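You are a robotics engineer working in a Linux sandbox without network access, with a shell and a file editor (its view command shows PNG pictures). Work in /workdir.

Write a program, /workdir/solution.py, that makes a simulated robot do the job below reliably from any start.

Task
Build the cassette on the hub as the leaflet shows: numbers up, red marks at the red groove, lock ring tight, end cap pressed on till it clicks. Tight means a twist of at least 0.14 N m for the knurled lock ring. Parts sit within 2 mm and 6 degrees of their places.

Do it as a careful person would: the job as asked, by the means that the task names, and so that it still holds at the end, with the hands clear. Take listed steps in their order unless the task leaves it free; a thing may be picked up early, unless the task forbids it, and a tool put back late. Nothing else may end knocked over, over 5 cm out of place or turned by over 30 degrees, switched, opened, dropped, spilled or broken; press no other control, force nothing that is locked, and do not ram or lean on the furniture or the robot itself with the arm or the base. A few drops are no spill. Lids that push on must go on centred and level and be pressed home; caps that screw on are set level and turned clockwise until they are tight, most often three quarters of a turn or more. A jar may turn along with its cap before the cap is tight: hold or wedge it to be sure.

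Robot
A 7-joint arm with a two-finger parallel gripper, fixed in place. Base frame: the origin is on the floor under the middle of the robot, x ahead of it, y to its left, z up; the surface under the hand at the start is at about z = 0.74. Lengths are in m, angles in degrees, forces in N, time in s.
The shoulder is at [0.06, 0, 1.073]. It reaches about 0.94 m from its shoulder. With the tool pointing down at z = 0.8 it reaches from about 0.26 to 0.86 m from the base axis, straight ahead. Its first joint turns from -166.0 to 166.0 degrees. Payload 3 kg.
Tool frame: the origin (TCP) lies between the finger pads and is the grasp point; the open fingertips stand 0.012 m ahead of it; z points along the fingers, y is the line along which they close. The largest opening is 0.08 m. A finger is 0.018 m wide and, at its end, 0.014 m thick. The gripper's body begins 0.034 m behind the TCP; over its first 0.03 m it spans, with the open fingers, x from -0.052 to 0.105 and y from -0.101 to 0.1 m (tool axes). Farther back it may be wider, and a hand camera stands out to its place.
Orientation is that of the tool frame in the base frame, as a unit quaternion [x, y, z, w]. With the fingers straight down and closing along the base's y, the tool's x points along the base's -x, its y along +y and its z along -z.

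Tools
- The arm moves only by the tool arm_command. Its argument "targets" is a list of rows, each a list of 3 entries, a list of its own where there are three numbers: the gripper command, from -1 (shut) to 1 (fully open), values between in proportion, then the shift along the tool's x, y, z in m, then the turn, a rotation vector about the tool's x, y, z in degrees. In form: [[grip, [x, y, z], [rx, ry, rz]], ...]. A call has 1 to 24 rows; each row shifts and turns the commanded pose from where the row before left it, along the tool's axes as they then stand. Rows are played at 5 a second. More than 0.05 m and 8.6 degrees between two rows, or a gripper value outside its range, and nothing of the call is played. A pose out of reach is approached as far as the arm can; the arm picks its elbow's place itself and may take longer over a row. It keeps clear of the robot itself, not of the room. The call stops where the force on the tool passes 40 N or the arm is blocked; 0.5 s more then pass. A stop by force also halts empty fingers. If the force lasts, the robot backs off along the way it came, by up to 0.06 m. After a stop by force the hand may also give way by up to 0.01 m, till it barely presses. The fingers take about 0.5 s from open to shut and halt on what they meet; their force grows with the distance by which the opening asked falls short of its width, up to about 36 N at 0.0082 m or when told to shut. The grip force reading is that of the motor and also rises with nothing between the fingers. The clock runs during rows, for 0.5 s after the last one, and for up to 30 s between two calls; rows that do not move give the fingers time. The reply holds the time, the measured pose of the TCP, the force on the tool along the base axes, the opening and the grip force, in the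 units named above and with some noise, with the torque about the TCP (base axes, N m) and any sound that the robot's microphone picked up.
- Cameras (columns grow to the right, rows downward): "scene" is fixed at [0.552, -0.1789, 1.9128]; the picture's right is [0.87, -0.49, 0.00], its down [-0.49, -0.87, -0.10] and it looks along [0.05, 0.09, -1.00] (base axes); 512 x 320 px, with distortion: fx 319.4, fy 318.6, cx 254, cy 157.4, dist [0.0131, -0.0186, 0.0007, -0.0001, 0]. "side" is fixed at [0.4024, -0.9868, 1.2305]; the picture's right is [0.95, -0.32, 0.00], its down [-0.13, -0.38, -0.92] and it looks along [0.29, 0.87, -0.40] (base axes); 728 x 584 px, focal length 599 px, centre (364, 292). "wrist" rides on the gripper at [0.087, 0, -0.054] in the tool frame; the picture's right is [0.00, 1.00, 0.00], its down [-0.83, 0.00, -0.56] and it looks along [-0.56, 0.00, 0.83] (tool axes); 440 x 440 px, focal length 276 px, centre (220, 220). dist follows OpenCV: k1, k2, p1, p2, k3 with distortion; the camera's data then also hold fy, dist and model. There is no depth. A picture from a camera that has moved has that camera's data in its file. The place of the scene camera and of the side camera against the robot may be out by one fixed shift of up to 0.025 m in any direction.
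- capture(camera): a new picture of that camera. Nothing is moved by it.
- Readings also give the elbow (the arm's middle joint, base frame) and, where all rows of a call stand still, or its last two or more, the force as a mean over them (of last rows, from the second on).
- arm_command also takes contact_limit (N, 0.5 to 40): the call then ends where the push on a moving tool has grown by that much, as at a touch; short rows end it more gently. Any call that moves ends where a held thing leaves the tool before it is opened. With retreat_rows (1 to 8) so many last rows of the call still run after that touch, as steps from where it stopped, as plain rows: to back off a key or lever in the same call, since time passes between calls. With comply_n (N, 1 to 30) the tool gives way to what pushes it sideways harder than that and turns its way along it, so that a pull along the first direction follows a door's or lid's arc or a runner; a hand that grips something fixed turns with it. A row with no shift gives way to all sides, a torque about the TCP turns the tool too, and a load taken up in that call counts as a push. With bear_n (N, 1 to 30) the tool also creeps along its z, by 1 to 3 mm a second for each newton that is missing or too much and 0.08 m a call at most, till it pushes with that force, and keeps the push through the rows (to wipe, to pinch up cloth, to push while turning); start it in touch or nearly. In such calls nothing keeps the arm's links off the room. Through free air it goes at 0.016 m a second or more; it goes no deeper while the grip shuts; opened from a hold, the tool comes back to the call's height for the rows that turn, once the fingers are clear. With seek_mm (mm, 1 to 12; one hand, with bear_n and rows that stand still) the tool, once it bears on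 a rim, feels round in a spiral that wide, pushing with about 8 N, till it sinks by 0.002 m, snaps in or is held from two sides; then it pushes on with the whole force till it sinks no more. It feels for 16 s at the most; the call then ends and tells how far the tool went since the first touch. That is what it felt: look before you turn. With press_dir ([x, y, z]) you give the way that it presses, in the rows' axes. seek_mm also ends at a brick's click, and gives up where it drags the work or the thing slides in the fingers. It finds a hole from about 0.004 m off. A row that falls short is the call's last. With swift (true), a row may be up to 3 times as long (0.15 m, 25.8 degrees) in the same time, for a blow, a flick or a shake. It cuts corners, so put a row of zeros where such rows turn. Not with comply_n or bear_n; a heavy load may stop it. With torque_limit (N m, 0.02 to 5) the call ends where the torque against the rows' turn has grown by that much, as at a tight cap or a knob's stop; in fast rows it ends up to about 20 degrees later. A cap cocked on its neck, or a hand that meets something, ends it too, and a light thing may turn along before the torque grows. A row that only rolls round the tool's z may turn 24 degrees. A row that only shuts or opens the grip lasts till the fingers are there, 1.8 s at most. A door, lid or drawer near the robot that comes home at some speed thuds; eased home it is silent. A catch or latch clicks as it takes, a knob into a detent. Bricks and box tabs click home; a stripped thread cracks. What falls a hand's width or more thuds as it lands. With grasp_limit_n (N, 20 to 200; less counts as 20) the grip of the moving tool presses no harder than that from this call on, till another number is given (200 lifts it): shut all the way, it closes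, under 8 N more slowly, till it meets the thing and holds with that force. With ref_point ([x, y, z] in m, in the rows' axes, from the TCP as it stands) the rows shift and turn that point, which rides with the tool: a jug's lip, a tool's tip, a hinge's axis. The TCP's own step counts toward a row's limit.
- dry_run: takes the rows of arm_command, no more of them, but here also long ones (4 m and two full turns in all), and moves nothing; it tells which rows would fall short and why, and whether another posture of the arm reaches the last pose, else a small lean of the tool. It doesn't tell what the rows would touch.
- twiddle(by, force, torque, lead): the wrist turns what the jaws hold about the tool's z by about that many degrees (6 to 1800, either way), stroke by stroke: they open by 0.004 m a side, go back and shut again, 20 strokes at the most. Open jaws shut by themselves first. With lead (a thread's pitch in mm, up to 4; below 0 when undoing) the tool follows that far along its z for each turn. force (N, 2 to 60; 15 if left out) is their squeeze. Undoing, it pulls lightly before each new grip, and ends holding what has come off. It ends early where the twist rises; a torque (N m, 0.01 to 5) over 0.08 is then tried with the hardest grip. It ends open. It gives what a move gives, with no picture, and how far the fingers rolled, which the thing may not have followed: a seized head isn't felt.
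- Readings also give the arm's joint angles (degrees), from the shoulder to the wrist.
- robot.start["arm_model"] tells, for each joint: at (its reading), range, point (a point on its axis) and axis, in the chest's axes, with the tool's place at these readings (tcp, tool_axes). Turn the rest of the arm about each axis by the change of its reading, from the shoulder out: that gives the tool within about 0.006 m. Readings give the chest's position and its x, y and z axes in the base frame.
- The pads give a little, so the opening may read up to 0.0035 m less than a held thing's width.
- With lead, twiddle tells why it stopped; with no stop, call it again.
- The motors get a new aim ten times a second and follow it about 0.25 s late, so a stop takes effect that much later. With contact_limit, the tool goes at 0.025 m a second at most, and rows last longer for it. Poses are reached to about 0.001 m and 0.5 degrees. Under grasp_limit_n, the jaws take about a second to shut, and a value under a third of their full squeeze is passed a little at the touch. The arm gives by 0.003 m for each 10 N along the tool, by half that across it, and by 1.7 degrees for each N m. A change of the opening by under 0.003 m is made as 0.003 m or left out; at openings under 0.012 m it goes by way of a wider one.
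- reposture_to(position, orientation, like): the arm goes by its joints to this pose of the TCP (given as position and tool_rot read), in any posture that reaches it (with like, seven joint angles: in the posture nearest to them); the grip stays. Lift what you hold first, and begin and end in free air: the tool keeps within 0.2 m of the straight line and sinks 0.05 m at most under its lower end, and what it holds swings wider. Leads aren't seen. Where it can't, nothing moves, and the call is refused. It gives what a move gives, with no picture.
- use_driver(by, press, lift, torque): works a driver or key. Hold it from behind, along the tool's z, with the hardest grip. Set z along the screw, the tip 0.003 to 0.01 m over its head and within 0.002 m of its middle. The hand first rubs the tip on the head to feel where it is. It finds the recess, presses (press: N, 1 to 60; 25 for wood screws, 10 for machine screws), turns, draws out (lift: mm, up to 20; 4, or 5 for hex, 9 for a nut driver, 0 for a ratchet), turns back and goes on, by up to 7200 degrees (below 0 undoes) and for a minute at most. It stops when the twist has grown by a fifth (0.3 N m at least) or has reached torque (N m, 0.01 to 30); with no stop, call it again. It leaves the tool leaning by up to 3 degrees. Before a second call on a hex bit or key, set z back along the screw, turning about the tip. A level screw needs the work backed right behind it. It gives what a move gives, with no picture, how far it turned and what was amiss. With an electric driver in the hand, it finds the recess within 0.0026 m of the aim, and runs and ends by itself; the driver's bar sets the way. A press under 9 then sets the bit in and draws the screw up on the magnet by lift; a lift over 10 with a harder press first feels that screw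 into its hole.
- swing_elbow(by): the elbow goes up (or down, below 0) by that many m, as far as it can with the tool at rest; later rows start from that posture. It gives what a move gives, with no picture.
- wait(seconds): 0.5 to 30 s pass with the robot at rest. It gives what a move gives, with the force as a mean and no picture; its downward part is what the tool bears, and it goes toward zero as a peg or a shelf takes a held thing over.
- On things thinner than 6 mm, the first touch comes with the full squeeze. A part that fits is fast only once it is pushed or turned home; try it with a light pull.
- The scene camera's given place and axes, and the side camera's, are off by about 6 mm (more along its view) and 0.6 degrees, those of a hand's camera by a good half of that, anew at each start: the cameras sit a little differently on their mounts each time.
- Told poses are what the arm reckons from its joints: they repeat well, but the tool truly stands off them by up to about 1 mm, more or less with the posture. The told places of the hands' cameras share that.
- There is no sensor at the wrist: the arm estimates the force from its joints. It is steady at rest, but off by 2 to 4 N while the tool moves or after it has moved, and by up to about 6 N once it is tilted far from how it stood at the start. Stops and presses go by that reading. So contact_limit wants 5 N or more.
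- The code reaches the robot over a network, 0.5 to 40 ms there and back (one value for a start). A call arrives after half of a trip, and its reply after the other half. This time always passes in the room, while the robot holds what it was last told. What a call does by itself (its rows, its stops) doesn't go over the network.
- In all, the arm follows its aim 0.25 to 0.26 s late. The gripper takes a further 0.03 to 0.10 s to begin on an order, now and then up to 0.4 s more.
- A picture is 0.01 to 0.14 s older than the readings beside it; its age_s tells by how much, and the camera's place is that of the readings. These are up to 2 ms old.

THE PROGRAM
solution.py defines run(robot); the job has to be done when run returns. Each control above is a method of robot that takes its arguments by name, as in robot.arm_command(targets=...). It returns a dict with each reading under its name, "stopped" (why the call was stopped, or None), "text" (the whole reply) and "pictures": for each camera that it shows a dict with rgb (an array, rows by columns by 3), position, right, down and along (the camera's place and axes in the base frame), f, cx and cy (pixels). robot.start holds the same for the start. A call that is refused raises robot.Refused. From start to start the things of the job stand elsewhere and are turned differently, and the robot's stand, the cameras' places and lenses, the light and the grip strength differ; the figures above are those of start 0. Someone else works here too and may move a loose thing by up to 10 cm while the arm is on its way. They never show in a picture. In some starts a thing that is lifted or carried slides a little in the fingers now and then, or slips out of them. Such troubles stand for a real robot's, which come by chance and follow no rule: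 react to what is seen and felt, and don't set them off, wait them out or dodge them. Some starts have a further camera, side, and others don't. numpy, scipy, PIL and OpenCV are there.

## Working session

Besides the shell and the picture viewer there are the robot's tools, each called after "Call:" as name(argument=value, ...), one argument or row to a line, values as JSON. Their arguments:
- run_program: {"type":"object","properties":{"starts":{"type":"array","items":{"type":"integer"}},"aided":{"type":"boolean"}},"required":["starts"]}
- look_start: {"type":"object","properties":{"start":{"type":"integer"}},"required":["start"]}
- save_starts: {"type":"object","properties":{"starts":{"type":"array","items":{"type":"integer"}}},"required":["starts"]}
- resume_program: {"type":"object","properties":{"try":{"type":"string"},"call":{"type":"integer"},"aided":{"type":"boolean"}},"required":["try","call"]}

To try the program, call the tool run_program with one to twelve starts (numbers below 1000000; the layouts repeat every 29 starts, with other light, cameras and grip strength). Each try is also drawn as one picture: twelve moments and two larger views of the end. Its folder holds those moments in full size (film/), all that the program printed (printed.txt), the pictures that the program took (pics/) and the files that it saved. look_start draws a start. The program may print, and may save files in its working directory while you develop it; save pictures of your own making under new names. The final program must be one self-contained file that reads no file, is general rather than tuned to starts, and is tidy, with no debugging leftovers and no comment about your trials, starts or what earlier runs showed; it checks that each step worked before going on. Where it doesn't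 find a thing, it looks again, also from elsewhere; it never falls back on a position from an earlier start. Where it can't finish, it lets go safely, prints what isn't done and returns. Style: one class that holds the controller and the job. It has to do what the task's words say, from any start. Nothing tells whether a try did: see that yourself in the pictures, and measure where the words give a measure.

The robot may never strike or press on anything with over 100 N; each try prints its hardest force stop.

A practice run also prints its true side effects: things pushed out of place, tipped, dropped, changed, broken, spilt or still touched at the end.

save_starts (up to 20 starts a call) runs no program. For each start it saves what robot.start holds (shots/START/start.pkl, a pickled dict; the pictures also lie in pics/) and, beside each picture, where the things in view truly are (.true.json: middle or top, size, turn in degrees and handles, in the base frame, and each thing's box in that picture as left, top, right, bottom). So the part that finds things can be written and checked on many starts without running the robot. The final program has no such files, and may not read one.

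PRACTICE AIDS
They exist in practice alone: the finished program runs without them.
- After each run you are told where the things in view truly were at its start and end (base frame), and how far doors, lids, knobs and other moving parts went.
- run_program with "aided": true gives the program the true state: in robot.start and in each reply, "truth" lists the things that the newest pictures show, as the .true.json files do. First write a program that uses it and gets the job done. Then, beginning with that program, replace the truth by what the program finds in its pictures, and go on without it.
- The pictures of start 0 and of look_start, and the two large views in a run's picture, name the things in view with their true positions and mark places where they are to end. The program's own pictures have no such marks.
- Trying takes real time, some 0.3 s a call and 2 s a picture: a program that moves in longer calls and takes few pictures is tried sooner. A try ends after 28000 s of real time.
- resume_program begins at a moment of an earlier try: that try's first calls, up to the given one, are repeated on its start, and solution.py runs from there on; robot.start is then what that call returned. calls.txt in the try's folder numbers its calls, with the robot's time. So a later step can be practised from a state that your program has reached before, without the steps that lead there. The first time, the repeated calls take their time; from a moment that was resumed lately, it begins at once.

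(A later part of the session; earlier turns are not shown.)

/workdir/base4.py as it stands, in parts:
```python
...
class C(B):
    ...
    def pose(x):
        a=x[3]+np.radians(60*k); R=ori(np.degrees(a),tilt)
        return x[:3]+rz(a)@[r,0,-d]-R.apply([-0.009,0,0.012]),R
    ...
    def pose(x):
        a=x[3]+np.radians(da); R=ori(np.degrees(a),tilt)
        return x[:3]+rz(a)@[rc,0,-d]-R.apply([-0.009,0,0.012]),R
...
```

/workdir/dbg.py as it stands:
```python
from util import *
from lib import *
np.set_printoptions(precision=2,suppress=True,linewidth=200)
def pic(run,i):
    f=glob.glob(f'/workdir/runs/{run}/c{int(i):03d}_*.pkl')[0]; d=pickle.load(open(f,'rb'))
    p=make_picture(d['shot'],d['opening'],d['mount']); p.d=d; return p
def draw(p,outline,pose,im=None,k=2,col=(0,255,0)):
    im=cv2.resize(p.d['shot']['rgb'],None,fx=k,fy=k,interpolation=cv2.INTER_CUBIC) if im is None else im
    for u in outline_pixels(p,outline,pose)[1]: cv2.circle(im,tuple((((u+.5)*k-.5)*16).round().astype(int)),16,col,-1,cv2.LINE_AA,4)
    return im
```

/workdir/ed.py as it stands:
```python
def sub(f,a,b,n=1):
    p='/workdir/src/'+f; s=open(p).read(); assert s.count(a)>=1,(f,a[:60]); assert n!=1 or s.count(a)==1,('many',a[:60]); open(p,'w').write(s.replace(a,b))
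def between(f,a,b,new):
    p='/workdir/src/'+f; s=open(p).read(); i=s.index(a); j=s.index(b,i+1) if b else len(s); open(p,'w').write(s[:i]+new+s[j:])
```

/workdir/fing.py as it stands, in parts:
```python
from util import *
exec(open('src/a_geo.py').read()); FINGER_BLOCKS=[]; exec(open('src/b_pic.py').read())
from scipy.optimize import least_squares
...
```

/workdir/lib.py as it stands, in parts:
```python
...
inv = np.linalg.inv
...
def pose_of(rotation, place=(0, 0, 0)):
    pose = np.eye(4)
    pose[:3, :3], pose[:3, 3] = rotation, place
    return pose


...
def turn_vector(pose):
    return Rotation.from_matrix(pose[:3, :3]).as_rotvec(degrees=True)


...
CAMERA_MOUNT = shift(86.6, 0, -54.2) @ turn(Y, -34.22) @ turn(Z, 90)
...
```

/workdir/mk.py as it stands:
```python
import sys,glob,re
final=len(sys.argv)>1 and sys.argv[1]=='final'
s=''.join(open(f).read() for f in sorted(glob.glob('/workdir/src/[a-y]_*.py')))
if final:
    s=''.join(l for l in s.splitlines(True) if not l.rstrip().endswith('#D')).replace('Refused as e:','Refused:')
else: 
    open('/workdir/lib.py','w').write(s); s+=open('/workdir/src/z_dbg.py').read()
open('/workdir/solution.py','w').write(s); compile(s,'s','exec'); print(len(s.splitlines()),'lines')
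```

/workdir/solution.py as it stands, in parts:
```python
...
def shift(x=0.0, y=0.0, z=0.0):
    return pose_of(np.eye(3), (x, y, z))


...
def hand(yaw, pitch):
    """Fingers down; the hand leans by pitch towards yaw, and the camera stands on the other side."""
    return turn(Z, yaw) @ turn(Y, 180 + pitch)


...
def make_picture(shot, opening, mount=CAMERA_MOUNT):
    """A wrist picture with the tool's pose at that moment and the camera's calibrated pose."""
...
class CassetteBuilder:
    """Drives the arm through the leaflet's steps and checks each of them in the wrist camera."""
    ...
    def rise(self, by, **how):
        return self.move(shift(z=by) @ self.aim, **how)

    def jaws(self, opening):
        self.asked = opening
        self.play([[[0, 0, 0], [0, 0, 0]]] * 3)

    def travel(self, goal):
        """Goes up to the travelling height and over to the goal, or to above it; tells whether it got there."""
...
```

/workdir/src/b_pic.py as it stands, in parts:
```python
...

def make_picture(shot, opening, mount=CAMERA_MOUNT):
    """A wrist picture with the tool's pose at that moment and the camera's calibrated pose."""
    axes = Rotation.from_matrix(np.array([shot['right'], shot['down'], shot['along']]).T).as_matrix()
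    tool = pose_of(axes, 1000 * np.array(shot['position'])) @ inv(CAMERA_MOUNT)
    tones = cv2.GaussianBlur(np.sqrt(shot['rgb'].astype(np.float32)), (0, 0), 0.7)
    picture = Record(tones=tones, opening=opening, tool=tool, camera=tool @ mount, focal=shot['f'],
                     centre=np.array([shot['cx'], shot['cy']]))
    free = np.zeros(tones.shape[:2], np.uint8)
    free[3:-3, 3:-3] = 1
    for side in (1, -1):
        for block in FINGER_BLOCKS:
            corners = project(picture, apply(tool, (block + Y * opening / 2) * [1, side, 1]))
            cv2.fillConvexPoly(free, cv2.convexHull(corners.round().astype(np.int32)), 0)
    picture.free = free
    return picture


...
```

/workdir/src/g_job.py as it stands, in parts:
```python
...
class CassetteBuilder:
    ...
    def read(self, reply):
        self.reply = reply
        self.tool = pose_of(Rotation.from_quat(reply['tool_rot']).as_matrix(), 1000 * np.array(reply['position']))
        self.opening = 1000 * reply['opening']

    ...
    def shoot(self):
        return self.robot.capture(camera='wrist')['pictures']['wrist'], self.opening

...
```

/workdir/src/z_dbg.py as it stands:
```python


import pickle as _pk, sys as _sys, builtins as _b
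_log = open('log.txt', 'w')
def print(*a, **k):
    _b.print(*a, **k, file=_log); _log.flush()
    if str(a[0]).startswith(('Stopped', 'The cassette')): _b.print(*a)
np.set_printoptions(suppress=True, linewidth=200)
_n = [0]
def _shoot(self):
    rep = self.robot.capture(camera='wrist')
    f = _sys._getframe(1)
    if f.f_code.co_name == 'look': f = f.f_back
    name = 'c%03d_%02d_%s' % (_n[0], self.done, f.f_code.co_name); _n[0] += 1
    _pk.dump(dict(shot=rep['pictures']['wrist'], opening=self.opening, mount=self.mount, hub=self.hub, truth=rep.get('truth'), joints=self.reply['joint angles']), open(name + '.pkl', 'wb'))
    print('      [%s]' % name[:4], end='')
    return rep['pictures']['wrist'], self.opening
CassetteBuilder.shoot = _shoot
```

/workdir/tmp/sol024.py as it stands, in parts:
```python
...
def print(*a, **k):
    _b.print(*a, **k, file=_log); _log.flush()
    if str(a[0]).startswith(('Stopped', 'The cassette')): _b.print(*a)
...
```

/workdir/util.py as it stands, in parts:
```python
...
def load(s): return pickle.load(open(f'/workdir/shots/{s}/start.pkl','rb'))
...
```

View /workdir/tmp/v.png

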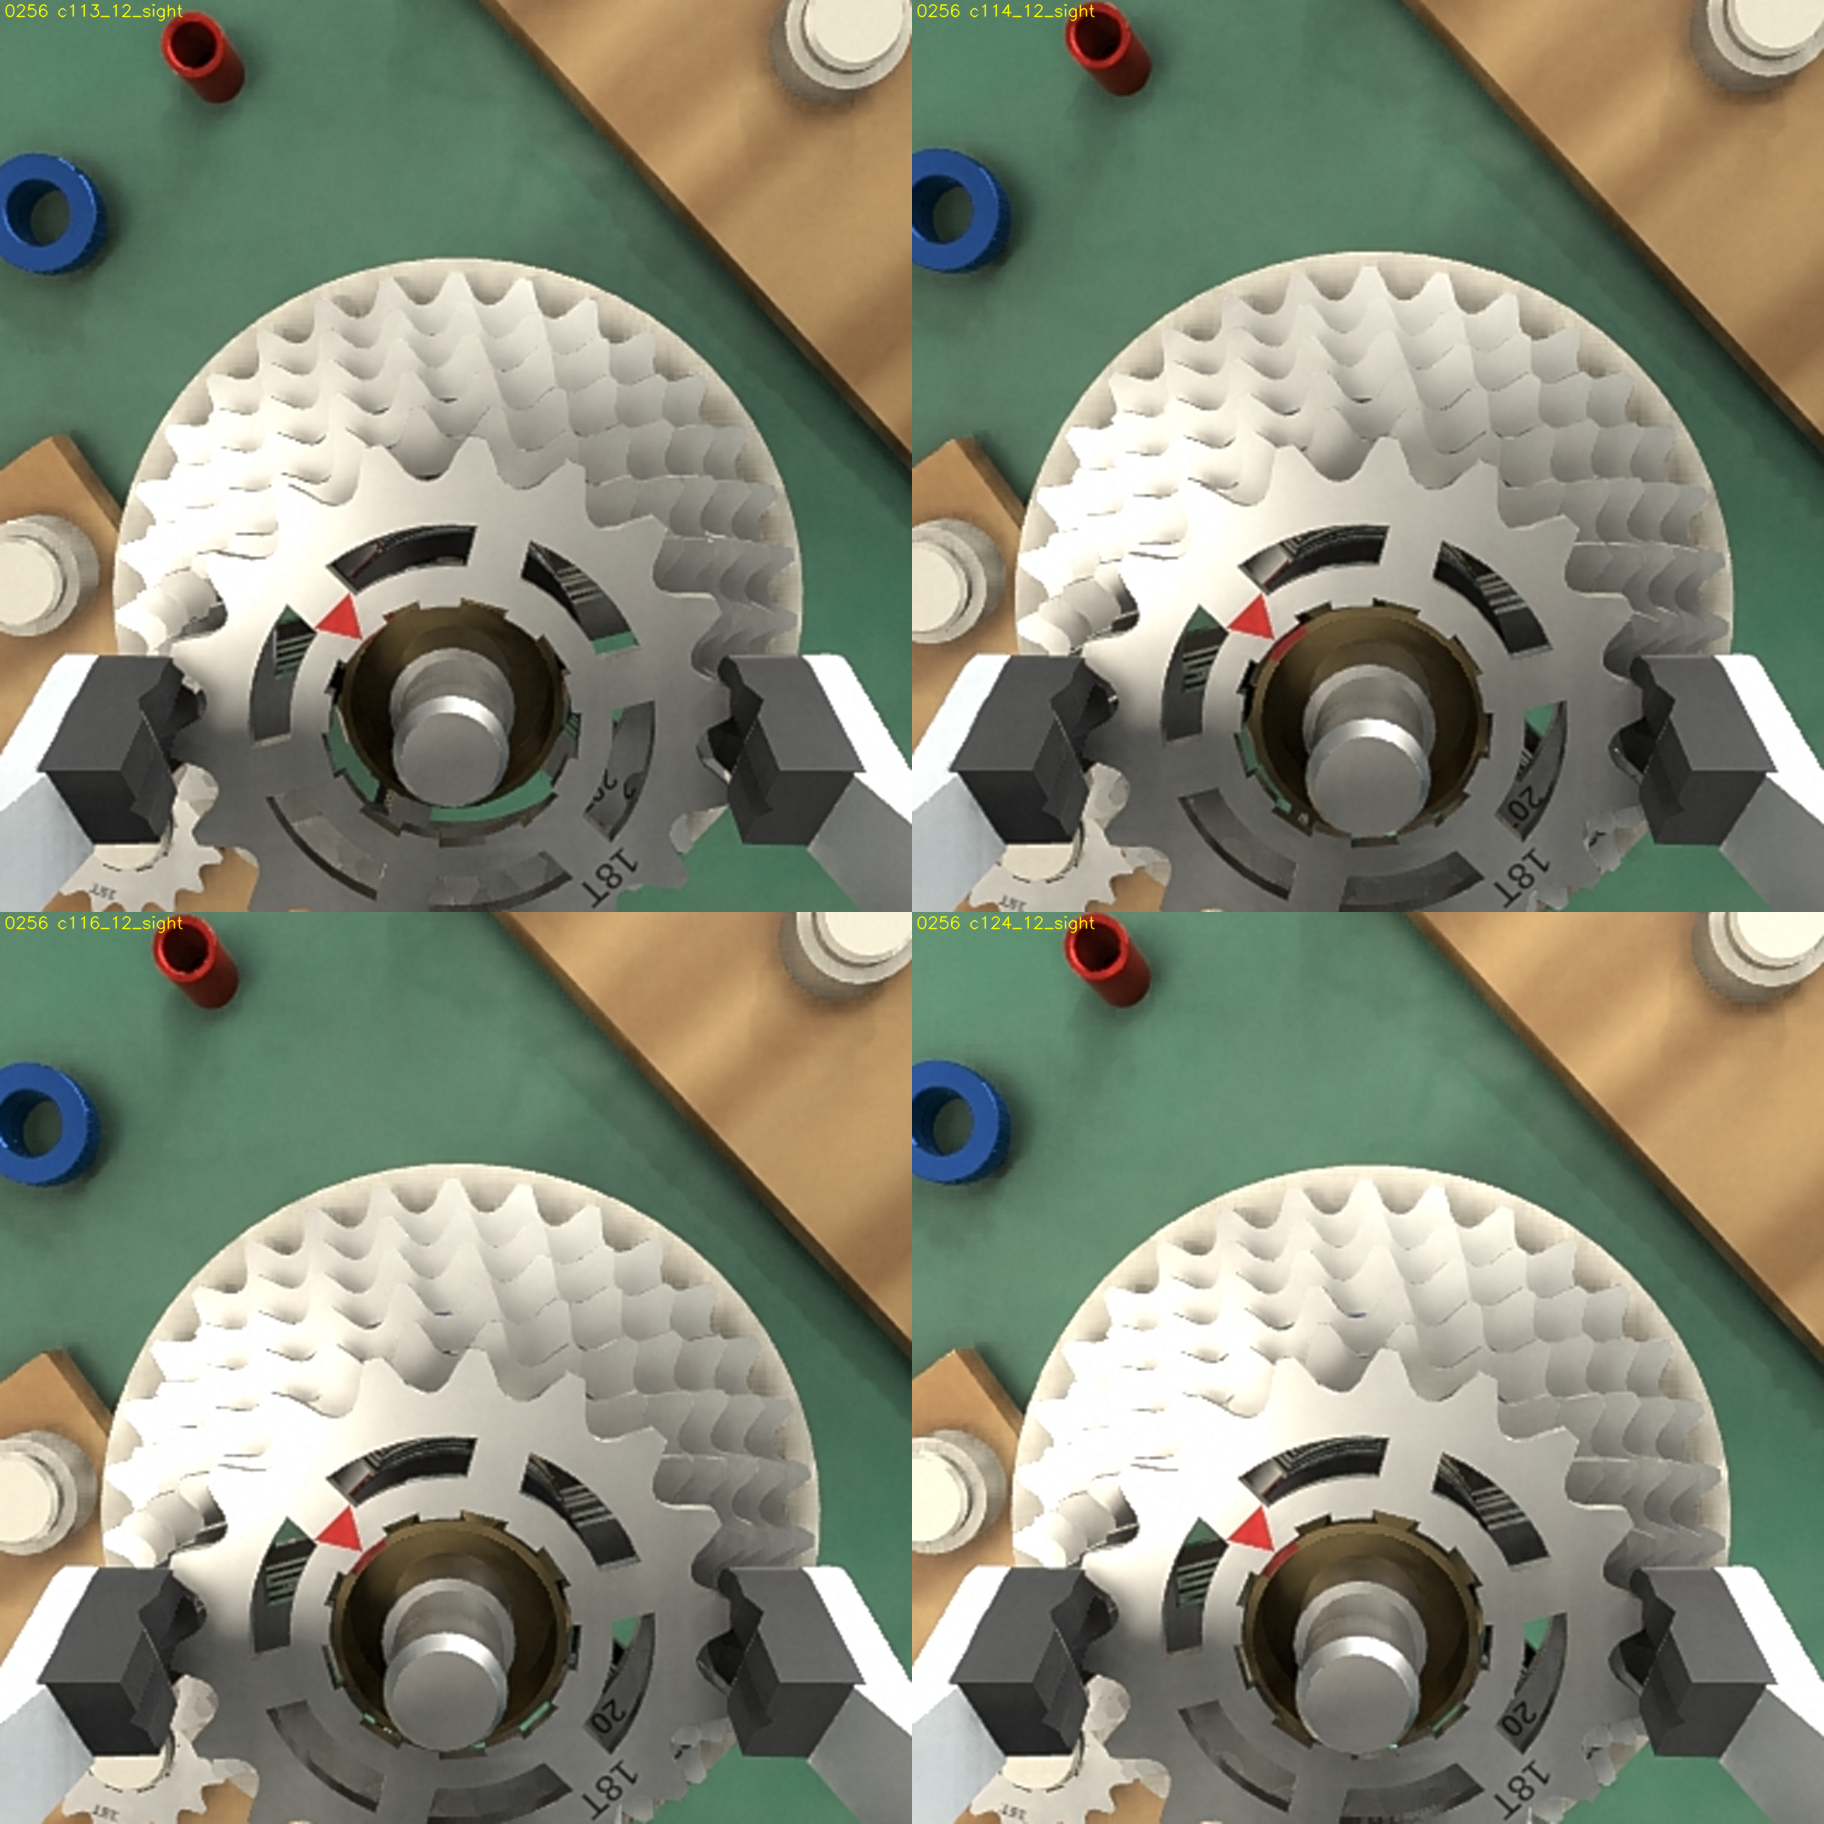

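```bash
cd /workdir && cat > tmp/m.py <<'E'
from dbg import *
for s in range(0,29):
    try: st=pickle.load(open(f'shots/{s}/start.pkl','rb'))
    except Exception as e: continue
    tool=pose_of(Rotation.from_quat(st['tool_rot']).as_matrix(),1000*np.array(st['position']))
    sh=st['pictures']['wrist']
    cam=pose_of(Rotation.from_matrix(np.array([sh['right'],sh['down'],sh['along']]).T).as_matrix(),1000*np.array(sh['position']))
    d=inv(tool)@cam@inv(CAMERA_MOUNT)
    print(s,d[:3,3],turn_vector(d),sh['f'],sh['cx'],sh['cy'],sh.get('dist'), sh['position'],st['position'])
E
PYTHONPATH=. python3 tmp/m.py; for r in runs/025*; do echo $r; grep "cal " $r/log.txt | sed 's/.*cal/cal/'; grep sight $r/log.txt | sed 's/.*sight \[//; s/\].*//' | awk '$3>20{x+=$1;y+=$2;n++}END{print x/n,y/n}'; done
```

```text
runs/025_start1
cal [-4.94  1.25  7.65] [ 0.02 -0.18 -0.12] 0.86
0.844444 -0.394444
runs/025_start2
cal [-1.15 -3.11  0.65] [-0.12  0.12  0.18] 0.87
0.4 -0.288889
runs/025_start3
cal [-1.34  1.69  3.28] [-0.03 -0.12  0.1 ] 0.88
0.00555556 -0.122222
runs/025_start4
cal [0.45 1.12 2.09] [ 0.02 -0.01  0.17] 0.82
-0.233333 -0.0944444
runs/025_start5
cal [-3.02 -0.86  1.23] [-0.04 -0.13 -0.21] 0.87
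-4.62593e-18 -0.5
runs/025_start6
cal [ 0.86 -0.86 10.55] [-0.13 -0.07  0.  ] 0.85
0.823077 -0.638462Traceback (most recent call last):
  File "/workdir/tmp/m.py", line 1, in <module>
    from dbg import *
  File "/workdir/dbg.py", line 1, in <module>
    from util import *
  File "/workdir/util.py", line 1, in <module>
    import pickle, json, numpy as np, cv2
ModuleNotFoundError: No module named 'cv2'
```

```bash
cd /workdir && echo $PYTHONPATH; cp tmp/m.py m_.py && python3 m_.py
```

```text
0 [-0.8   0.   -0.11] [-0. -0. -0.] 275.9 220.0 220.0 None [0.4  0.24 1.21] [0.4873, 0.2361, 1.1591]
1 [ 0.37  0.73 -0.04] [-0.04 -0.03 -0.06] 275.9 220.0 220.0 None [0.17 0.5  1.22] [0.257, 0.4974, 1.1691]
2 [ 0.13  0.6  -0.05] [0.02 0.03 0.04] 275.9 220.0 220.0 None [0.14 0.47 1.17] [0.2294, 0.4653, 1.1173]
3 [-0.49 -0.42 -0.05] [0.03 0.02 0.04] 275.9 220.0 220.0 None [0.44 0.03 1.22] [0.5264, 0.0259, 1.163]
4 [-0.58 -0.01  0.13] [ 0.01  0.02 -0.06] 275.9 220.0 220.0 None [0.34 0.07 1.15] [0.4265, 0.0728, 1.0913]
5 [ 0.04  0.46 -0.03] [ 0.   -0.07 -0.16] 275.9 220.0 220.0 None [ 0.36 -0.12  1.22] [0.4422, -0.1203, 1.161]
6 [ 0.46  0.53 -0.2 ] [ 0.01  0.06 -0.02] 275.9 220.0 220.0 None [0.32 0.13 1.23] [0.404, 0.1342, 1.1707]
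7 [0.33 0.23 0.28] [0.03 0.04 0.08] 275.9 220.0 220.0 None [0.41 0.22 1.15] [0.4975, 0.2207, 1.0976]
8 [-0.6   0.3   0.29] [-0.01 -0.01  0.02] 275.9 220.0 220.0 None [ 0.31 -0.05  1.22] [0.3947, -0.0504, 1.1704]
9 [ 0.69 -0.09 -0.12] [-0.   -0.01  0.06] 275.9 220.0 220.0 None [ 0.35 -0.02  1.15] [0.4343, -0.0192, 1.1001]
10 [-0.67 -0.12 -0.21] [ 0.02 -0.07 -0.  ] 275.9 220.0 220.0 None [0.45 0.04 1.15] [0.5393, 0.036, 1.0924]
11 [-0.25 -0.68 -0.18] [-0.02 -0.05  0.  ] 275.9 220.0 220.0 None [0.42 0.24 1.15] [0.5054, 0.2362, 1.0954]
12 [-0.69  0.19 -0.18] [-0.06 -0.1  -0.  ] 275.9 220.0 220.0 None [0.23 0.46 1.15] [0.3173, 0.4612, 1.0946]
13 [0.92 0.18 0.1 ] [0.02 0.13 0.03] 275.9 220.0 220.0 None [0.27 0.2  1.2 ] [0.3586, 0.1996, 1.1493]
14 [ 0.48 -0.11 -0.03] [ 0.02 -0.02  0.06] 275.9 220.0 220.0 None [0.4  0.27 1.23] [0.4891, 0.2685, 1.1787]
15 [-0.55 -0.02  0.19] [-0.08  0.06  0.  ] 275.9 220.0 220.0 None [ 0.41 -0.22  1.23] [0.494, -0.2188, 1.1808]
16 [-0.44 -0.5  -0.16] [ 0.02 -0.04 -0.01] 275.9 220.0 220.0 None [0.29 0.13 1.2 ] [0.3773, 0.1332, 1.1418]
17 [-0.35  0.39  0.24] [-0.01  0.16  0.01] 275.9 220.0 220.0 None [0.27 0.2  1.19] [0.3583, 0.2003, 1.1344]
18 [-0.68 -0.18  0.24] [-0.06  0.02  0.02] 275.9 220.0 220.0 None [0.32 0.07 1.16] [0.4042, 0.0724, 1.1059]
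19 [0.4  0.36 0.1 ] [-0.06 -0.   -0.12] 275.9 220.0 220.0 None [0.44 0.17 1.23] [0.5234, 0.1713, 1.1775]
20 [-0.57  0.06 -0.16] [0.14 0.03 0.15] 275.9 220.0 220.0 None [0.21 0.48 1.17] [0.2943, 0.4768, 1.1187]
21 [ 0.51  0.36 -0.24] [ 0.04 -0.09  0.  ] 275.9 220.0 220.0 None [0.26 0.34 1.16] [0.3515, 0.3408, 1.1058]
22 [ 0.24 -0.4  -0.03] [-0.07  0.04 -0.02] 275.9 220.0 220.0 None [0.24 0.23 1.24] [0.3269, 0.226, 1.1815]
23 [-0.13 -0.74  0.06] [-0.02 -0.03 -0.12] 275.9 220.0 220.0 None [ 0.42 -0.02  1.14] [0.5114, -0.0179, 1.0864]
24 [ 0.67 -0.56  0.11] [0.08 0.07 0.06] 275.9 220.0 220.0 None [0.24 0.23 1.2 ] [0.3307, 0.2272, 1.1459]
25 [ 0.1   0.49 -0.3 ] [ 0.05 -0.   -0.08] 275.9 220.0 220.0 None [ 0.34 -0.25  1.19] [0.4281, -0.2484, 1.1323]
26 [ 0.18 -0.46 -0.13] [-0.01 -0.02 -0.09] 275.9 220.0 220.0 None [0.26 0.44 1.14] [0.3498, 0.4372, 1.0901]
27 [ 0.61  0.31 -0.15] [ 0.   -0.1  -0.12] 275.9 220.0 220.0 None [0.44 0.06 1.2 ] [0.5268, 0.0626, 1.1446]
28 [-0.53 -0.25  0.06] [ 0.   -0.03  0.03] 275.9 220.0 220.0 None [0.19 0.43 1.23] [0.2793, 0.4311, 1.1777]
```

```bash
cd /workdir && head -20 runs/025_start6/calls.txt | cut -c1-250; ls runs/025_start6/pics | head; cat runs/025_start6/pics/$(ls runs/025_start6/pics | grep json | sed -n 5p); python3 - <<'E'
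import pickle
d=pickle.load(open('/workdir/runs/025_start6/c050_04_sight.pkl','rb')); print({k:v for k,v in d['shot'].items() if k!='rgb'})
E
ls runs | tail -40
```

```text
1 1.2 s arm_command
2 3.0 s reposture_to
3 3.1 s capture
4 5.6 s reposture_to
5 5.6 s capture
6 7.3 s reposture_to
7 7.4 s capture
8 9.5 s arm_command
9 9.5 s capture
10 10.9 s arm_command
11 10.9 s capture
12 14.1 s arm_command
13 16.4 s reposture_to
14 17.9 s arm_command
15 17.9 s capture
16 19.0 s arm_command
17 19.0 s capture
18 20.0 s arm_command
19 20.1 s capture
20 21.1 s arm_command
000_scene.json
000_scene.png
000_side.json
000_side.png
000_wrist.json
000_wrist.png
003_wrist.json
003_wrist.png
006_wrist.json
006_wrist.png
{"position": [0.5072, -0.0612, 1.1695], "right": [0.1373, 0.9905, -0.0046], "down": [0.9513, -0.1305, 0.2794], "along": [0.2761, -0.0427, -0.9602], "f": 275.9, "cx": 220.0, "cy": 220.0, "age_s": 0.024}{'position': array([ 0.5761, -0.2023,  0.9907]), 'right': array([-8.000e-04,  9.996e-01,  2.910e-02]), 'down': array([ 0.9955, -0.0019,  0.0946]), 'along': array([ 0.0946,  0.029 , -0.9951]), 'f': 275.9, 'cx': 220.0, 'cy': 220.0, 'age_s': 0.029}
003_start0
004_start0
005_start0
006_start0
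007_start0
008_start0
009_start0
010_start0
011_start0
011_start1
011_start10
011_start11
011_start2
011_start3
011_start4
011_start5
011_start6
011_start7
011_start8
011_start9
012_start0
013_start0
014_start0
015_start0
016_start0
017_start0
018_start0
019_start0
020_start0
021_start0
022_start0
023_start0
024_start0
024_start3
025_start1
025_start2
025_start3
025_start4
025_start5
025_start6
```

```bash
cd /workdir && python3 mk.py && cat >> solution.py <<'E'

def run(robot):
    b = CassetteBuilder(robot)
    def show(tag):
        rep = robot.capture(camera='wrist')
        tool = pose_of(Rotation.from_quat(rep['tool_rot']).as_matrix(), 1000 * np.array(rep['position'])) if 'position' in rep else b.tool
        p = make_picture(rep['pictures']['wrist'], 80)
        d = inv(tool) @ p.tool
        _b.print(tag, 'position' in rep, 'tool', d[:3, 3].round(2), 'base', (p.tool - tool)[:3, 3].round(2), turn_vector(d).round(2), 'vs last', (tool-b.tool)[:3,3].round(2))
    show('start')
    b.jaws(80); show('start2')
    for place, yaw, pitch in [((600,-200,1000),0,30),((600,-200,1000),90,30),((600,-200,1000),-90,30),((600,-200,1000),0,0),((500,200,1000),0,30),((600,-500,1000),0,30)]:
        b.travel(shift(*place) @ hand(yaw, pitch)); show(str((place,yaw,pitch)))
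        b.rise(-30); show('   lower')
E
```

```text
1061 lines
```

Call:
run_program(
  starts=[6],
)

```text
start 6: the program ran to its end; ended at 23 s after 31 calls; force stops 0; side effects: none; picture: runs/026_start6/film.png
truly, at the start (base frame, m): spoke guard middle [0.712, 0.176, 0.765], turned -91.0 degrees; gold shim middle [0.611, 0.097, 0.765], turned -91.0 degrees; thirty-two tooth sprocket middle [0.719, -0.425, 0.765], turned -136.0 degrees; black spacer middle [0.473, -0.04, 0.765], turned -91.0 degrees; twenty-nine tooth sprocket middle [0.719, 0.011, 0.765], turned -41.0 degrees; black spacer middle [0.474, 0.035, 0.765], turned -91.0 degrees; twenty-six tooth sprocket middle [0.705, -0.58, 0.765], turned -81.0 degrees; black spacer middle [0.51, -0.32, 0.765], turned -101.0 degrees; twenty-three tooth sprocket middle [0.574, -0.001, 0.765], turned -116.0 degrees; black spacer middle [0.496, -0.394, 0.765], turned -101.0 degrees; twenty tooth sprocket middle [0.573, -0.581, 0.765], turned -41.0 degrees; black spacer middle [0.482, -0.468, 0.765], turned -101.0 degrees; eighteen tooth sprocket middle [0.568, 0.209, 0.765], turned -61.0 degrees; black spacer middle [0.468, -0.541, 0.765], turned -101.0 degrees; sixteen tooth sprocket middle [0.595, -0.355, 0.765], turned -156.0 degrees; black spacer middle [0.477, 0.18, 0.765], turned -91.0 degrees
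truly, at the end (base frame, m): spoke guard middle [0.712, 0.176, 0.765], turned -91.0 degrees; gold shim middle [0.611, 0.097, 0.765], turned -91.0 degrees; thirty-two tooth sprocket middle [0.719, -0.425, 0.765], turned -136.0 degrees; black spacer middle [0.473, -0.04, 0.765], turned -91.0 degrees; twenty-nine tooth sprocket middle [0.719, 0.011, 0.765], turned -41.0 degrees; black spacer middle [0.474, 0.035, 0.765], turned -91.0 degrees; twenty-six tooth sprocket middle [0.705, -0.58, 0.765], turned -81.0 degrees; black spacer middle [0.51, -0.32, 0.765], turned -101.0 degrees; twenty-three tooth sprocket middle [0.574, -0.001, 0.765], turned -116.0 degrees; black spacer middle [0.496, -0.394, 0.765], turned -101.0 degrees; twenty tooth sprocket middle [0.573, -0.581, 0.765], turned -41.0 degrees; black spacer middle [0.482, -0.468, 0.765], turned -101.0 degrees; eighteen tooth sprocket middle [0.568, 0.209, 0.765], turned -61.0 degrees; black spacer middle [0.468, -0.541, 0.765], turned -101.0 degrees; sixteen tooth sprocket middle [0.595, -0.355, 0.765], turned -156.0 degrees; black spacer middle [0.477, 0.18, 0.765], turned -91.0 degrees
start False tool [ 0.45  0.41 -0.22] base [-0.45  0.41  0.22] [ 0.02  0.05 -0.02] vs last [0. 0. 0.]
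start2 False tool [ 0.46  0.52 -0.2 ] base [-0.46  0.52  0.2 ] [ 0.01  0.06 -0.02] vs last [0. 0. 0.]
((600, -200, 1000), 0, 30) False tool [ 0.89  0.89 -0.06] base [-0.74  0.89  0.5 ] [-0.05  0.05 -0.06] vs last [0. 0. 0.]
   lower False tool [0.74 0.51 0.37] base [-0.83  0.51  0.05] [-0.04 -0.   -0.07] vs last [0. 0. 0.]
((600, -200, 1000), 90, 30) False tool [-0.14  0.31 -0.  ] base [-0.31  0.12 -0.07] [ 0.01  0.08 -0.03] vs last [0. 0. 0.]
   lower False tool [-0.07  0.45  0.12] base [-0.45 -0.   -0.14] [-0.09  0.    0.01] vs last [0. 0. 0.]
((600, -200, 1000), -90, 30) False tool [ 0.93 -0.57  0.  ] base [-0.57  0.81  0.46] [-0.02  0.06 -0.01] vs last [0. 0. 0.]
   lower False tool [ 0.65 -0.37  0.31] base [-0.37  0.72  0.06] [ 0.05 -0.01  0.02] vs last [0. 0. 0.]
((600, -200, 1000), 0, 0) False tool [ 0.7   0.77 -0.31] base [-0.71  0.76  0.31] [-0.03 -0.02  0.07] vs last [0. 0. 0.]
   lower False tool [ 0.82  0.73 -0.06] base [-0.82  0.73  0.06] [-0.02  0.02 -0.01] vs last [0. 0. 0.]
((500, 200, 1000), 0, 30) False tool [0.98 0.44 0.34] base [-1.02  0.44  0.2 ] [-0.01  0.06  0.01] vs last [0. 0. 0.]
   lower False tool [0.88 0.68 0.35] base [-0.94  0.68  0.14] [0.02 0.02 0.06] vs last [0. 0. 0.]
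((600, -500, 1000), 0, 30) False tool [0.5  0.69 0.17] base [-0.52  0.68  0.1 ] [0.04 0.06 0.04] vs last [0. 0. 0.]
   lower False tool [0.91 0.91 0.16] base [-0.86  0.91  0.32] [ 0.04 -0.1   0.03] vs last [0. 0. 0.]
```

```bash
cd /workdir && python3 - <<'E'
from ed import *
sub('b_pic.py','''def make_picture(shot, opening, mount=CAMERA_MOUNT):
    """A wrist picture with the tool's pose at that moment and the camera's calibrated pose."""
    axes = Rotation.from_matrix(np.array([shot['right'], shot['down'], shot['along']]).T).as_matrix()
    tool = pose_of(axes, 1000 * np.array(shot['position'])) @ inv(CAMERA_MOUNT)
''','''def make_picture(shot, tool, opening, mount=CAMERA_MOUNT):
    """A wrist picture, placed by the tool's reading and the camera's calibrated mount."""
''')
sub('g_job.py',"['pictures']['wrist'], self.opening","['pictures']['wrist'], self.tool, self.opening")
sub('z_dbg.py',"return rep['pictures']['wrist'], self.opening","return rep['pictures']['wrist'], self.tool, self.opening")
sub('z_dbg.py',"opening=self.opening,","opening=self.opening, tool=self.tool,")
E
python3 - <<'E'
s=open('/workdir/dbg.py').read()
s=s.replace("p=make_picture(d['shot'],d['opening'],d['mount'])","""sh=d['shot']; tool=d['tool'] if 'tool' in d else pose_of(Rotation.from_matrix(np.array([sh['right'],sh['down'],sh['along']]).T).as_matrix(),1000*np.array(sh['position']))@inv(CAMERA_MOUNT)
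    p=make_picture(sh,tool,d['opening'],d['mount'])""")
open('/workdir/dbg.py','w').write(s)
E
python3 mk.py; grep -h "hub \[" runs/025*/log.txt | grep groove | sed 's/.*hub/hub/'
```

```text
1059 lines
hub [599.42   0.29 889.68] groove 180.0 red 0.62 [0.84, 0.79, 0.82, 0.78]
hub [599.84   0.29 889.61] groove 179.7 red 0.60 [0.83, 0.72, 0.83, 0.75]
hub [ 600.66 -200.2   890.01] groove 180.7 red 0.57 [0.84, 0.8, 0.83, 0.79]
hub [ 599.86 -149.9   889.44] groove 180.4 red 0.54 [0.8, 0.73, 0.81, 0.75]
hub [ 599.3  -199.73  889.5 ] groove 180.4 red 0.63 [0.83, 0.76, 0.82, 0.78]
hub [ 598.76 -199.52  889.77] groove 180.3 red 0.57 [0.84, 0.8, 0.86, 0.79]
```

Call:
run_program(
  starts=[6,7,8,9,10,11],
)

```text
start 6: the program ran to its end; ended at 860 s after 544 calls; force stops 0; side effects: none; picture: runs/027_start6/film.png
truly, at the start (base frame, m): spoke guard middle [0.712, 0.176, 0.765], turned -91.0 degrees; gold shim middle [0.611, 0.097, 0.765], turned -91.0 degrees; thirty-two tooth sprocket middle [0.719, -0.425, 0.765], turned -136.0 degrees; black spacer middle [0.473, -0.04, 0.765], turned -91.0 degrees; twenty-nine tooth sprocket middle [0.719, 0.011, 0.765], turned -41.0 degrees; black spacer middle [0.474, 0.035, 0.765], turned -91.0 degrees; twenty-six tooth sprocket middle [0.705, -0.58, 0.765], turned -81.0 degrees; black spacer middle [0.51, -0.32, 0.765], turned -101.0 degrees; twenty-three tooth sprocket middle [0.574, -0.001, 0.765], turned -116.0 degrees; black spacer middle [0.496, -0.394, 0.765], turned -101.0 degrees; twenty tooth sprocket middle [0.573, -0.581, 0.765], turned -41.0 degrees; black spacer middle [0.482, -0.468, 0.765], turned -101.0 degrees; eighteen tooth sprocket middle [0.568, 0.209, 0.765], turned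 -61.0 degrees; black spacer middle [0.468, -0.541, 0.765], turned -101.0 degrees; sixteen tooth sprocket middle [0.595, -0.355, 0.765], turned -156.0 degrees; black spacer middle [0.477, 0.18, 0.765], turned -91.0 degrees
truly, at the end (base frame, m): spoke guard middle [0.6, -0.2, 0.85], turned 180.0 degrees; gold shim middle [0.599, -0.2, 0.853], turned -121.0 degrees; thirty-two tooth sprocket middle [0.6, -0.2, 0.855], turned -90.0 degrees; black spacer middle [0.6, -0.2, 0.882], turned -151.0 degrees; twenty-nine tooth sprocket middle [0.6, -0.2, 0.859], turned -90.0 degrees; black spacer middle [0.599, -0.2, 0.874], turned -121.0 degrees; twenty-six tooth sprocket middle [0.6, -0.2, 0.863], turned -90.0 degrees; black spacer middle [0.6, -0.201, 0.861], turned -41.0 degrees; twenty-three tooth sprocket middle [0.6, -0.2, 0.868], turned -90.0 degrees; black spacer middle [0.601, -0.2, 0.857], turned -41.0 degrees; twenty tooth sprocket middle [0.6, -0.2, 0.872], turned -90.0 degrees; black spacer middle [0.6, -0.201, 0.87], turned -71.0 degrees; eighteen tooth sprocket middle [0.6, -0.2, 0.876], turned -90.0 degrees; black spacer middle [0.6, -0.201, 0.878], turned -41.0 degrees; sixteen tooth sprocket middle [0.599, -0.2, 0.88], turned -90.0 degrees; black spacer middle [0.599, -0.201, 0.865], turned -121.0 degrees
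The cassette is built: lock ring tight, end cap clicked on.

start 7: the program ran to its end; ended at 409 s after 308 calls; force stops 0; side effects: none; picture: runs/027_start7/film.png
truly, at the start (base frame, m): spoke guard middle [0.748, 0.375, 0.765], turned -91.0 degrees; gold shim middle [0.647, 0.296, 0.765], turned -91.0 degrees; thirty-two tooth sprocket middle [0.754, -0.247, 0.765], turned -127.0 degrees; black spacer middle [0.511, 0.158, 0.765], turned -91.0 degrees; twenty-nine tooth sprocket middle [0.756, 0.21, 0.765], turned -41.0 degrees; black spacer middle [0.511, 0.233, 0.765], turned -91.0 degrees; twenty-six tooth sprocket middle [0.763, -0.402, 0.765], turned -72.0 degrees; black spacer middle [0.532, -0.174, 0.765], turned -92.0 degrees; twenty-three tooth sprocket middle [0.611, 0.197, 0.765], turned -116.0 degrees; black spacer middle [0.529, -0.249, 0.765], turned -92.0 degrees; twenty tooth sprocket middle [0.632, -0.422, 0.765], turned -32.0 degrees; black spacer middle [0.526, -0.324, 0.765], turned -92.0 degrees; eighteen tooth sprocket middle [0.604, 0.407, 0.765], turned -61.0 degrees; black spacer middle [0.523, -0.399, 0.765], turned -92.0 degrees; sixteen tooth sprocket middle [0.62, -0.196, 0.765], turned -147.0 degrees; black spacer middle [0.513, 0.378, 0.765], turned -91.0 degrees
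truly, at the end (base frame, m): spoke guard middle [0.65, 0.0, 0.85], turned 120.0 degrees; gold shim middle [0.65, 0.0, 0.853], turned -98.0 degrees; thirty-two tooth sprocket middle [0.65, 0.0, 0.855], turned -90.0 degrees; black spacer middle [0.511, 0.158, 0.765], turned -91.0 degrees; twenty-nine tooth sprocket middle [0.65, 0.0, 0.859], turned -90.0 degrees; black spacer middle [0.511, 0.233, 0.765], turned -91.0 degrees; twenty-six tooth sprocket middle [0.65, 0.0, 0.863], turned -90.0 degrees; black spacer middle [0.651, 0.0, 0.861], turned -32.0 degrees; twenty-three tooth sprocket middle [0.65, 0.0, 0.868], turned -90.0 degrees; black spacer middle [0.65, -0.001, 0.857], turned -88.0 degrees; twenty tooth sprocket middle [0.63, -0.417, 0.766], turned -33.0 degrees; black spacer middle [0.65, -0.001, 0.865], turned -92.0 degrees; eighteen tooth sprocket middle [0.604, 0.407, 0.765], turned -61.0 degrees; black spacer middle [0.523, -0.399, 0.765], turned -92.0 degrees; sixteen tooth sprocket middle [0.62, -0.196, 0.765], turned -147.0 degrees; black spacer middle [0.65, -0.001, 0.87], turned -90.0 degrees
Stopped: the 20T sprocket did not go on. Not done: 20T sprocket, spacer, 18T sprocket, spacer, 16T sprocket, spacer, 14T sprocket, 12T sprocket, lock ring, end cap

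start 8: the program ran to its end; ended at 376 s after 297 calls; force stops 0; side effects: none; picture: runs/027_start8/film.png
truly, at the start (base frame, m): spoke guard middle [0.749, 0.308, 0.765], turned -85.0 degrees; gold shim middle [0.655, 0.22, 0.765], turned -85.0 degrees; thirty-two tooth sprocket middle [0.751, -0.278, 0.765], turned -122.0 degrees; black spacer middle [0.532, 0.069, 0.765], turned -85.0 degrees; twenty-nine tooth sprocket middle [0.772, 0.144, 0.765], turned -35.0 degrees; black spacer middle [0.526, 0.144, 0.765], turned -85.0 degrees; twenty-six tooth sprocket middle [0.773, -0.433, 0.765], turned -67.0 degrees; black spacer middle [0.523, -0.225, 0.765], turned -87.0 degrees; twenty-three tooth sprocket middle [0.628, 0.118, 0.765], turned -110.0 degrees; black spacer middle [0.527, -0.299, 0.765], turned -87.0 degrees; twenty tooth sprocket middle [0.644, -0.464, 0.765], turned -27.0 degrees; black spacer middle [0.53, -0.374, 0.765], turned -87.0 degrees; eighteen tooth sprocket middle [0.602, 0.326, 0.765], turned -55.0 degrees; black spacer middle [0.534, -0.449, 0.765], turned -87.0 degrees; sixteen tooth sprocket middle [0.613, -0.239, 0.765], turned -142.0 degrees; black spacer middle [0.514, 0.289, 0.765], turned -85.0 degrees
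truly, at the end (base frame, m): spoke guard middle [0.6, -0.05, 0.85], turned -1.0 degrees; gold shim middle [0.6, -0.051, 0.853], turned -87.0 degrees; thirty-two tooth sprocket middle [0.6, -0.05, 0.855], turned -90.0 degrees; black spacer middle [0.532, 0.069, 0.765], turned -85.0 degrees; twenty-nine tooth sprocket middle [0.6, -0.05, 0.859], turned -90.0 degrees; black spacer middle [0.526, 0.144, 0.765], turned -85.0 degrees; twenty-six tooth sprocket middle [0.6, -0.05, 0.863], turned -90.0 degrees; black spacer middle [0.601, -0.05, 0.87], turned -31.0 degrees; twenty-three tooth sprocket middle [0.6, -0.05, 0.868], turned -90.0 degrees; black spacer middle [0.6, -0.051, 0.865], turned -88.0 degrees; twenty tooth sprocket middle [0.647, -0.46, 0.767], turned -21.0 degrees; black spacer middle [0.6, -0.051, 0.857], turned -88.0 degrees; eighteen tooth sprocket middle [0.602, 0.326, 0.765], turned -55.0 degrees; black spacer middle [0.6, -0.051, 0.861], turned -88.0 degrees; sixteen tooth sprocket middle [0.613, -0.239, 0.765], turned -142.0 degrees; black spacer middle [0.514, 0.289, 0.765], turned -85.0 degrees
Stopped: the 20T sprocket did not go on. Not done: 20T sprocket, spacer, 18T sprocket, spacer, 16T sprocket, spacer, 14T sprocket, 12T sprocket, lock ring, end cap

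start 9: the program ran to its end; ended at 864 s after 562 calls; force stops 0; side effects: none; picture: runs/027_start9/film.png
truly, at the start (base frame, m): spoke guard middle [0.747, 0.372, 0.765], turned -84.0 degrees; gold shim middle [0.656, 0.281, 0.765], turned -84.0 degrees; thirty-two tooth sprocket middle [0.703, -0.165, 0.765], turned -121.0 degrees; black spacer middle [0.536, 0.128, 0.765], turned -84.0 degrees; twenty-nine tooth sprocket middle [0.774, 0.209, 0.765], turned -34.0 degrees; black spacer middle [0.529, 0.203, 0.765], turned -84.0 degrees; twenty-six tooth sprocket middle [0.728, -0.319, 0.765], turned -66.0 degrees; black spacer middle [0.474, -0.116, 0.765], turned -86.0 degrees; twenty-three tooth sprocket middle [0.632, 0.179, 0.765], turned -109.0 degrees; black spacer middle [0.479, -0.191, 0.765], turned -86.0 degrees; twenty tooth sprocket middle [0.6, -0.352, 0.765], turned -26.0 degrees; black spacer middle [0.484, -0.265, 0.765], turned -86.0 degrees; eighteen tooth sprocket middle [0.6, 0.387, 0.765], turned -54.0 degrees; black spacer middle [0.489, -0.34, 0.765], turned -86.0 degrees; sixteen tooth sprocket middle [0.565, -0.128, 0.765], turned -141.0 degrees; black spacer middle [0.514, 0.347, 0.765], turned -84.0 degrees
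truly, at the end (base frame, m): spoke guard middle [0.6, 0.0, 0.85], turned 0.0 degrees; gold shim middle [0.6, -0.001, 0.853], turned -84.0 degrees; thirty-two tooth sprocket middle [0.6, 0.0, 0.855], turned -90.0 degrees; black spacer middle [0.599, 0.0, 0.882], turned -174.0 degrees; twenty-nine tooth sprocket middle [0.6, 0.0, 0.859], turned -90.0 degrees; black spacer middle [0.6, -0.001, 0.861], turned -84.0 degrees; twenty-six tooth sprocket middle [0.6, 0.0, 0.863], turned -90.0 degrees; black spacer middle [0.601, 0.0, 0.878], turned 4.0 degrees; twenty-three tooth sprocket middle [0.6, 0.0, 0.868], turned -90.0 degrees; black spacer middle [0.6, -0.001, 0.874], turned -86.0 degrees; twenty tooth sprocket middle [0.6, 0.0, 0.872], turned -90.0 degrees; black spacer middle [0.6, -0.001, 0.87], turned -86.0 degrees; eighteen tooth sprocket middle [0.6, 0.0, 0.876], turned -90.0 degrees; black spacer middle [0.6, 0.0, 0.857], turned -86.0 degrees; sixteen tooth sprocket middle [0.599, 0.0, 0.88], turned -90.0 degrees; black spacer middle [0.6, -0.001, 0.865], turned -84.0 degrees
The cassette is built: lock ring tight, end cap clicked on.

start 10: the program ran to its end; ended at 358 s after 284 calls; force stops 0; side effects: none; picture: runs/027_start10/film.png
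truly, at the start (base frame, m): spoke guard middle [0.671, 0.319, 0.765], turned -95.0 degrees; gold shim middle [0.564, 0.249, 0.765], turned -95.0 degrees; thirty-two tooth sprocket middle [0.612, -0.243, 0.765], turned -101.0 degrees; black spacer middle [0.416, 0.122, 0.765], turned -95.0 degrees; twenty-nine tooth sprocket middle [0.665, 0.154, 0.765], turned -45.0 degrees; black spacer middle [0.423, 0.197, 0.765], turned -95.0 degrees; twenty-six tooth sprocket middle [0.688, -0.379, 0.765], turned -46.0 degrees; black spacer middle [0.38, -0.274, 0.765], turned -66.0 degrees; twenty-three tooth sprocket middle [0.519, 0.153, 0.765], turned -120.0 degrees; black spacer middle [0.41, -0.343, 0.765], turned -66.0 degrees; twenty tooth sprocket middle [0.579, -0.454, 0.765], turned -6.0 degrees; black spacer middle [0.44, -0.412, 0.765], turned -66.0 degrees; eighteen tooth sprocket middle [0.529, 0.363, 0.765], turned -65.0 degrees; black spacer middle [0.47, -0.48, 0.765], turned -66.0 degrees; sixteen tooth sprocket middle [0.47, -0.255, 0.765], turned -121.0 degrees; black spacer middle [0.437, 0.341, 0.765], turned -95.0 degrees
truly, at the end (base frame, m): spoke guard middle [0.6, -0.05, 0.85], turned -60.0 degrees; gold shim middle [0.6, -0.051, 0.853], turned -96.0 degrees; thirty-two tooth sprocket middle [0.6, -0.05, 0.855], turned -90.0 degrees; black spacer middle [0.416, 0.122, 0.765], turned -95.0 degrees; twenty-nine tooth sprocket middle [0.6, -0.05, 0.859], turned -90.0 degrees; black spacer middle [0.423, 0.197, 0.765], turned -95.0 degrees; twenty-six tooth sprocket middle [0.6, -0.05, 0.863], turned -90.0 degrees; black spacer middle [0.6, -0.051, 0.865], turned -70.0 degrees; twenty-three tooth sprocket middle [0.6, -0.05, 0.888], turned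 -90.0 degrees; black spacer middle [0.601, -0.051, 0.861], turned -37.0 degrees; twenty tooth sprocket middle [0.579, -0.454, 0.765], turned -6.0 degrees; black spacer middle [0.44, -0.412, 0.765], turned -66.0 degrees; eighteen tooth sprocket middle [0.529, 0.363, 0.765], turned -65.0 degrees; black spacer middle [0.6, -0.05, 0.857], turned -6.0 degrees; sixteen tooth sprocket middle [0.47, -0.255, 0.765], turned -121.0 degrees; black spacer middle [0.437, 0.341, 0.765], turned -95.0 degrees
Stopped: the 23T sprocket did not go on. Not done: 23T sprocket, spacer, 20T sprocket, spacer, 18T sprocket, spacer, 16T sprocket, spacer, 14T sprocket, 12T sprocket, lock ring, end cap

start 11: the program ran to its end; ended at 98 s after 65 calls; force stops 0; side effects: none; picture: runs/027_start11/film.png
truly, at the start (base frame, m): spoke guard middle [0.864, 0.317, 0.765], turned -95.0 degrees; gold shim middle [0.757, 0.246, 0.765], turned -95.0 degrees; thirty-two tooth sprocket middle [0.828, -0.207, 0.765], turned -116.0 degrees; black spacer middle [0.61, 0.118, 0.765], turned -95.0 degrees; twenty-nine tooth sprocket middle [0.859, 0.152, 0.765], turned -45.0 degrees; black spacer middle [0.617, 0.193, 0.765], turned -95.0 degrees; twenty-six tooth sprocket middle [0.866, -0.358, 0.765], turned -61.0 degrees; black spacer middle [0.596, -0.177, 0.765], turned -81.0 degrees; twenty-three tooth sprocket middle [0.713, 0.15, 0.765], turned -120.0 degrees; black spacer middle [0.607, -0.251, 0.765], turned -81.0 degrees; twenty tooth sprocket middle [0.741, -0.402, 0.765], turned -21.0 degrees; black spacer middle [0.618, -0.325, 0.765], turned -81.0 degrees; eighteen tooth sprocket middle [0.722, 0.36, 0.765], turned -65.0 degrees; black spacer middle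 [0.629, -0.399, 0.765], turned -81.0 degrees; sixteen tooth sprocket middle [0.687, -0.182, 0.765], turned -136.0 degrees; black spacer middle [0.63, 0.338, 0.765], turned -95.0 degrees
truly, at the end (base frame, m): spoke guard middle [0.864, 0.317, 0.765], turned -95.0 degrees; gold shim middle [0.757, 0.246, 0.765], turned -95.0 degrees; thirty-two tooth sprocket middle [0.828, -0.207, 0.765], turned -116.0 degrees; black spacer middle [0.61, 0.118, 0.765], turned -95.0 degrees; twenty-nine tooth sprocket middle [0.859, 0.152, 0.765], turned -45.0 degrees; black spacer middle [0.617, 0.193, 0.765], turned -95.0 degrees; twenty-six tooth sprocket middle [0.866, -0.358, 0.765], turned -61.0 degrees; black spacer middle [0.596, -0.177, 0.765], turned -81.0 degrees; twenty-three tooth sprocket middle [0.713, 0.15, 0.765], turned -120.0 degrees; black spacer middle [0.607, -0.251, 0.765], turned -81.0 degrees; twenty tooth sprocket middle [0.741, -0.402, 0.765], turned -21.0 degrees; black spacer middle [0.618, -0.325, 0.765], turned -81.0 degrees; eighteen tooth sprocket middle [0.722, 0.36, 0.765], turned -65.0 degrees; black spacer middle [0.629, -0.399, 0.765], turned -81.0 degrees; sixteen tooth sprocket middle [0.687, -0.182, 0.765], turned -136.0 degrees; black spacer middle [0.63, 0.338, 0.765], turned -95.0 degrees
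Stopped: the spoke guard did not go on. Not done: spoke guard, gold shim, 32T sprocket, spacer, 29T sprocket, spacer, 26T sprocket, spacer, 23T sprocket, spacer, 20T sprocket, spacer, 18T sprocket, spacer, 16T sprocket, spacer, 14T sprocket, 12T sprocket, lock ring, end cap
```

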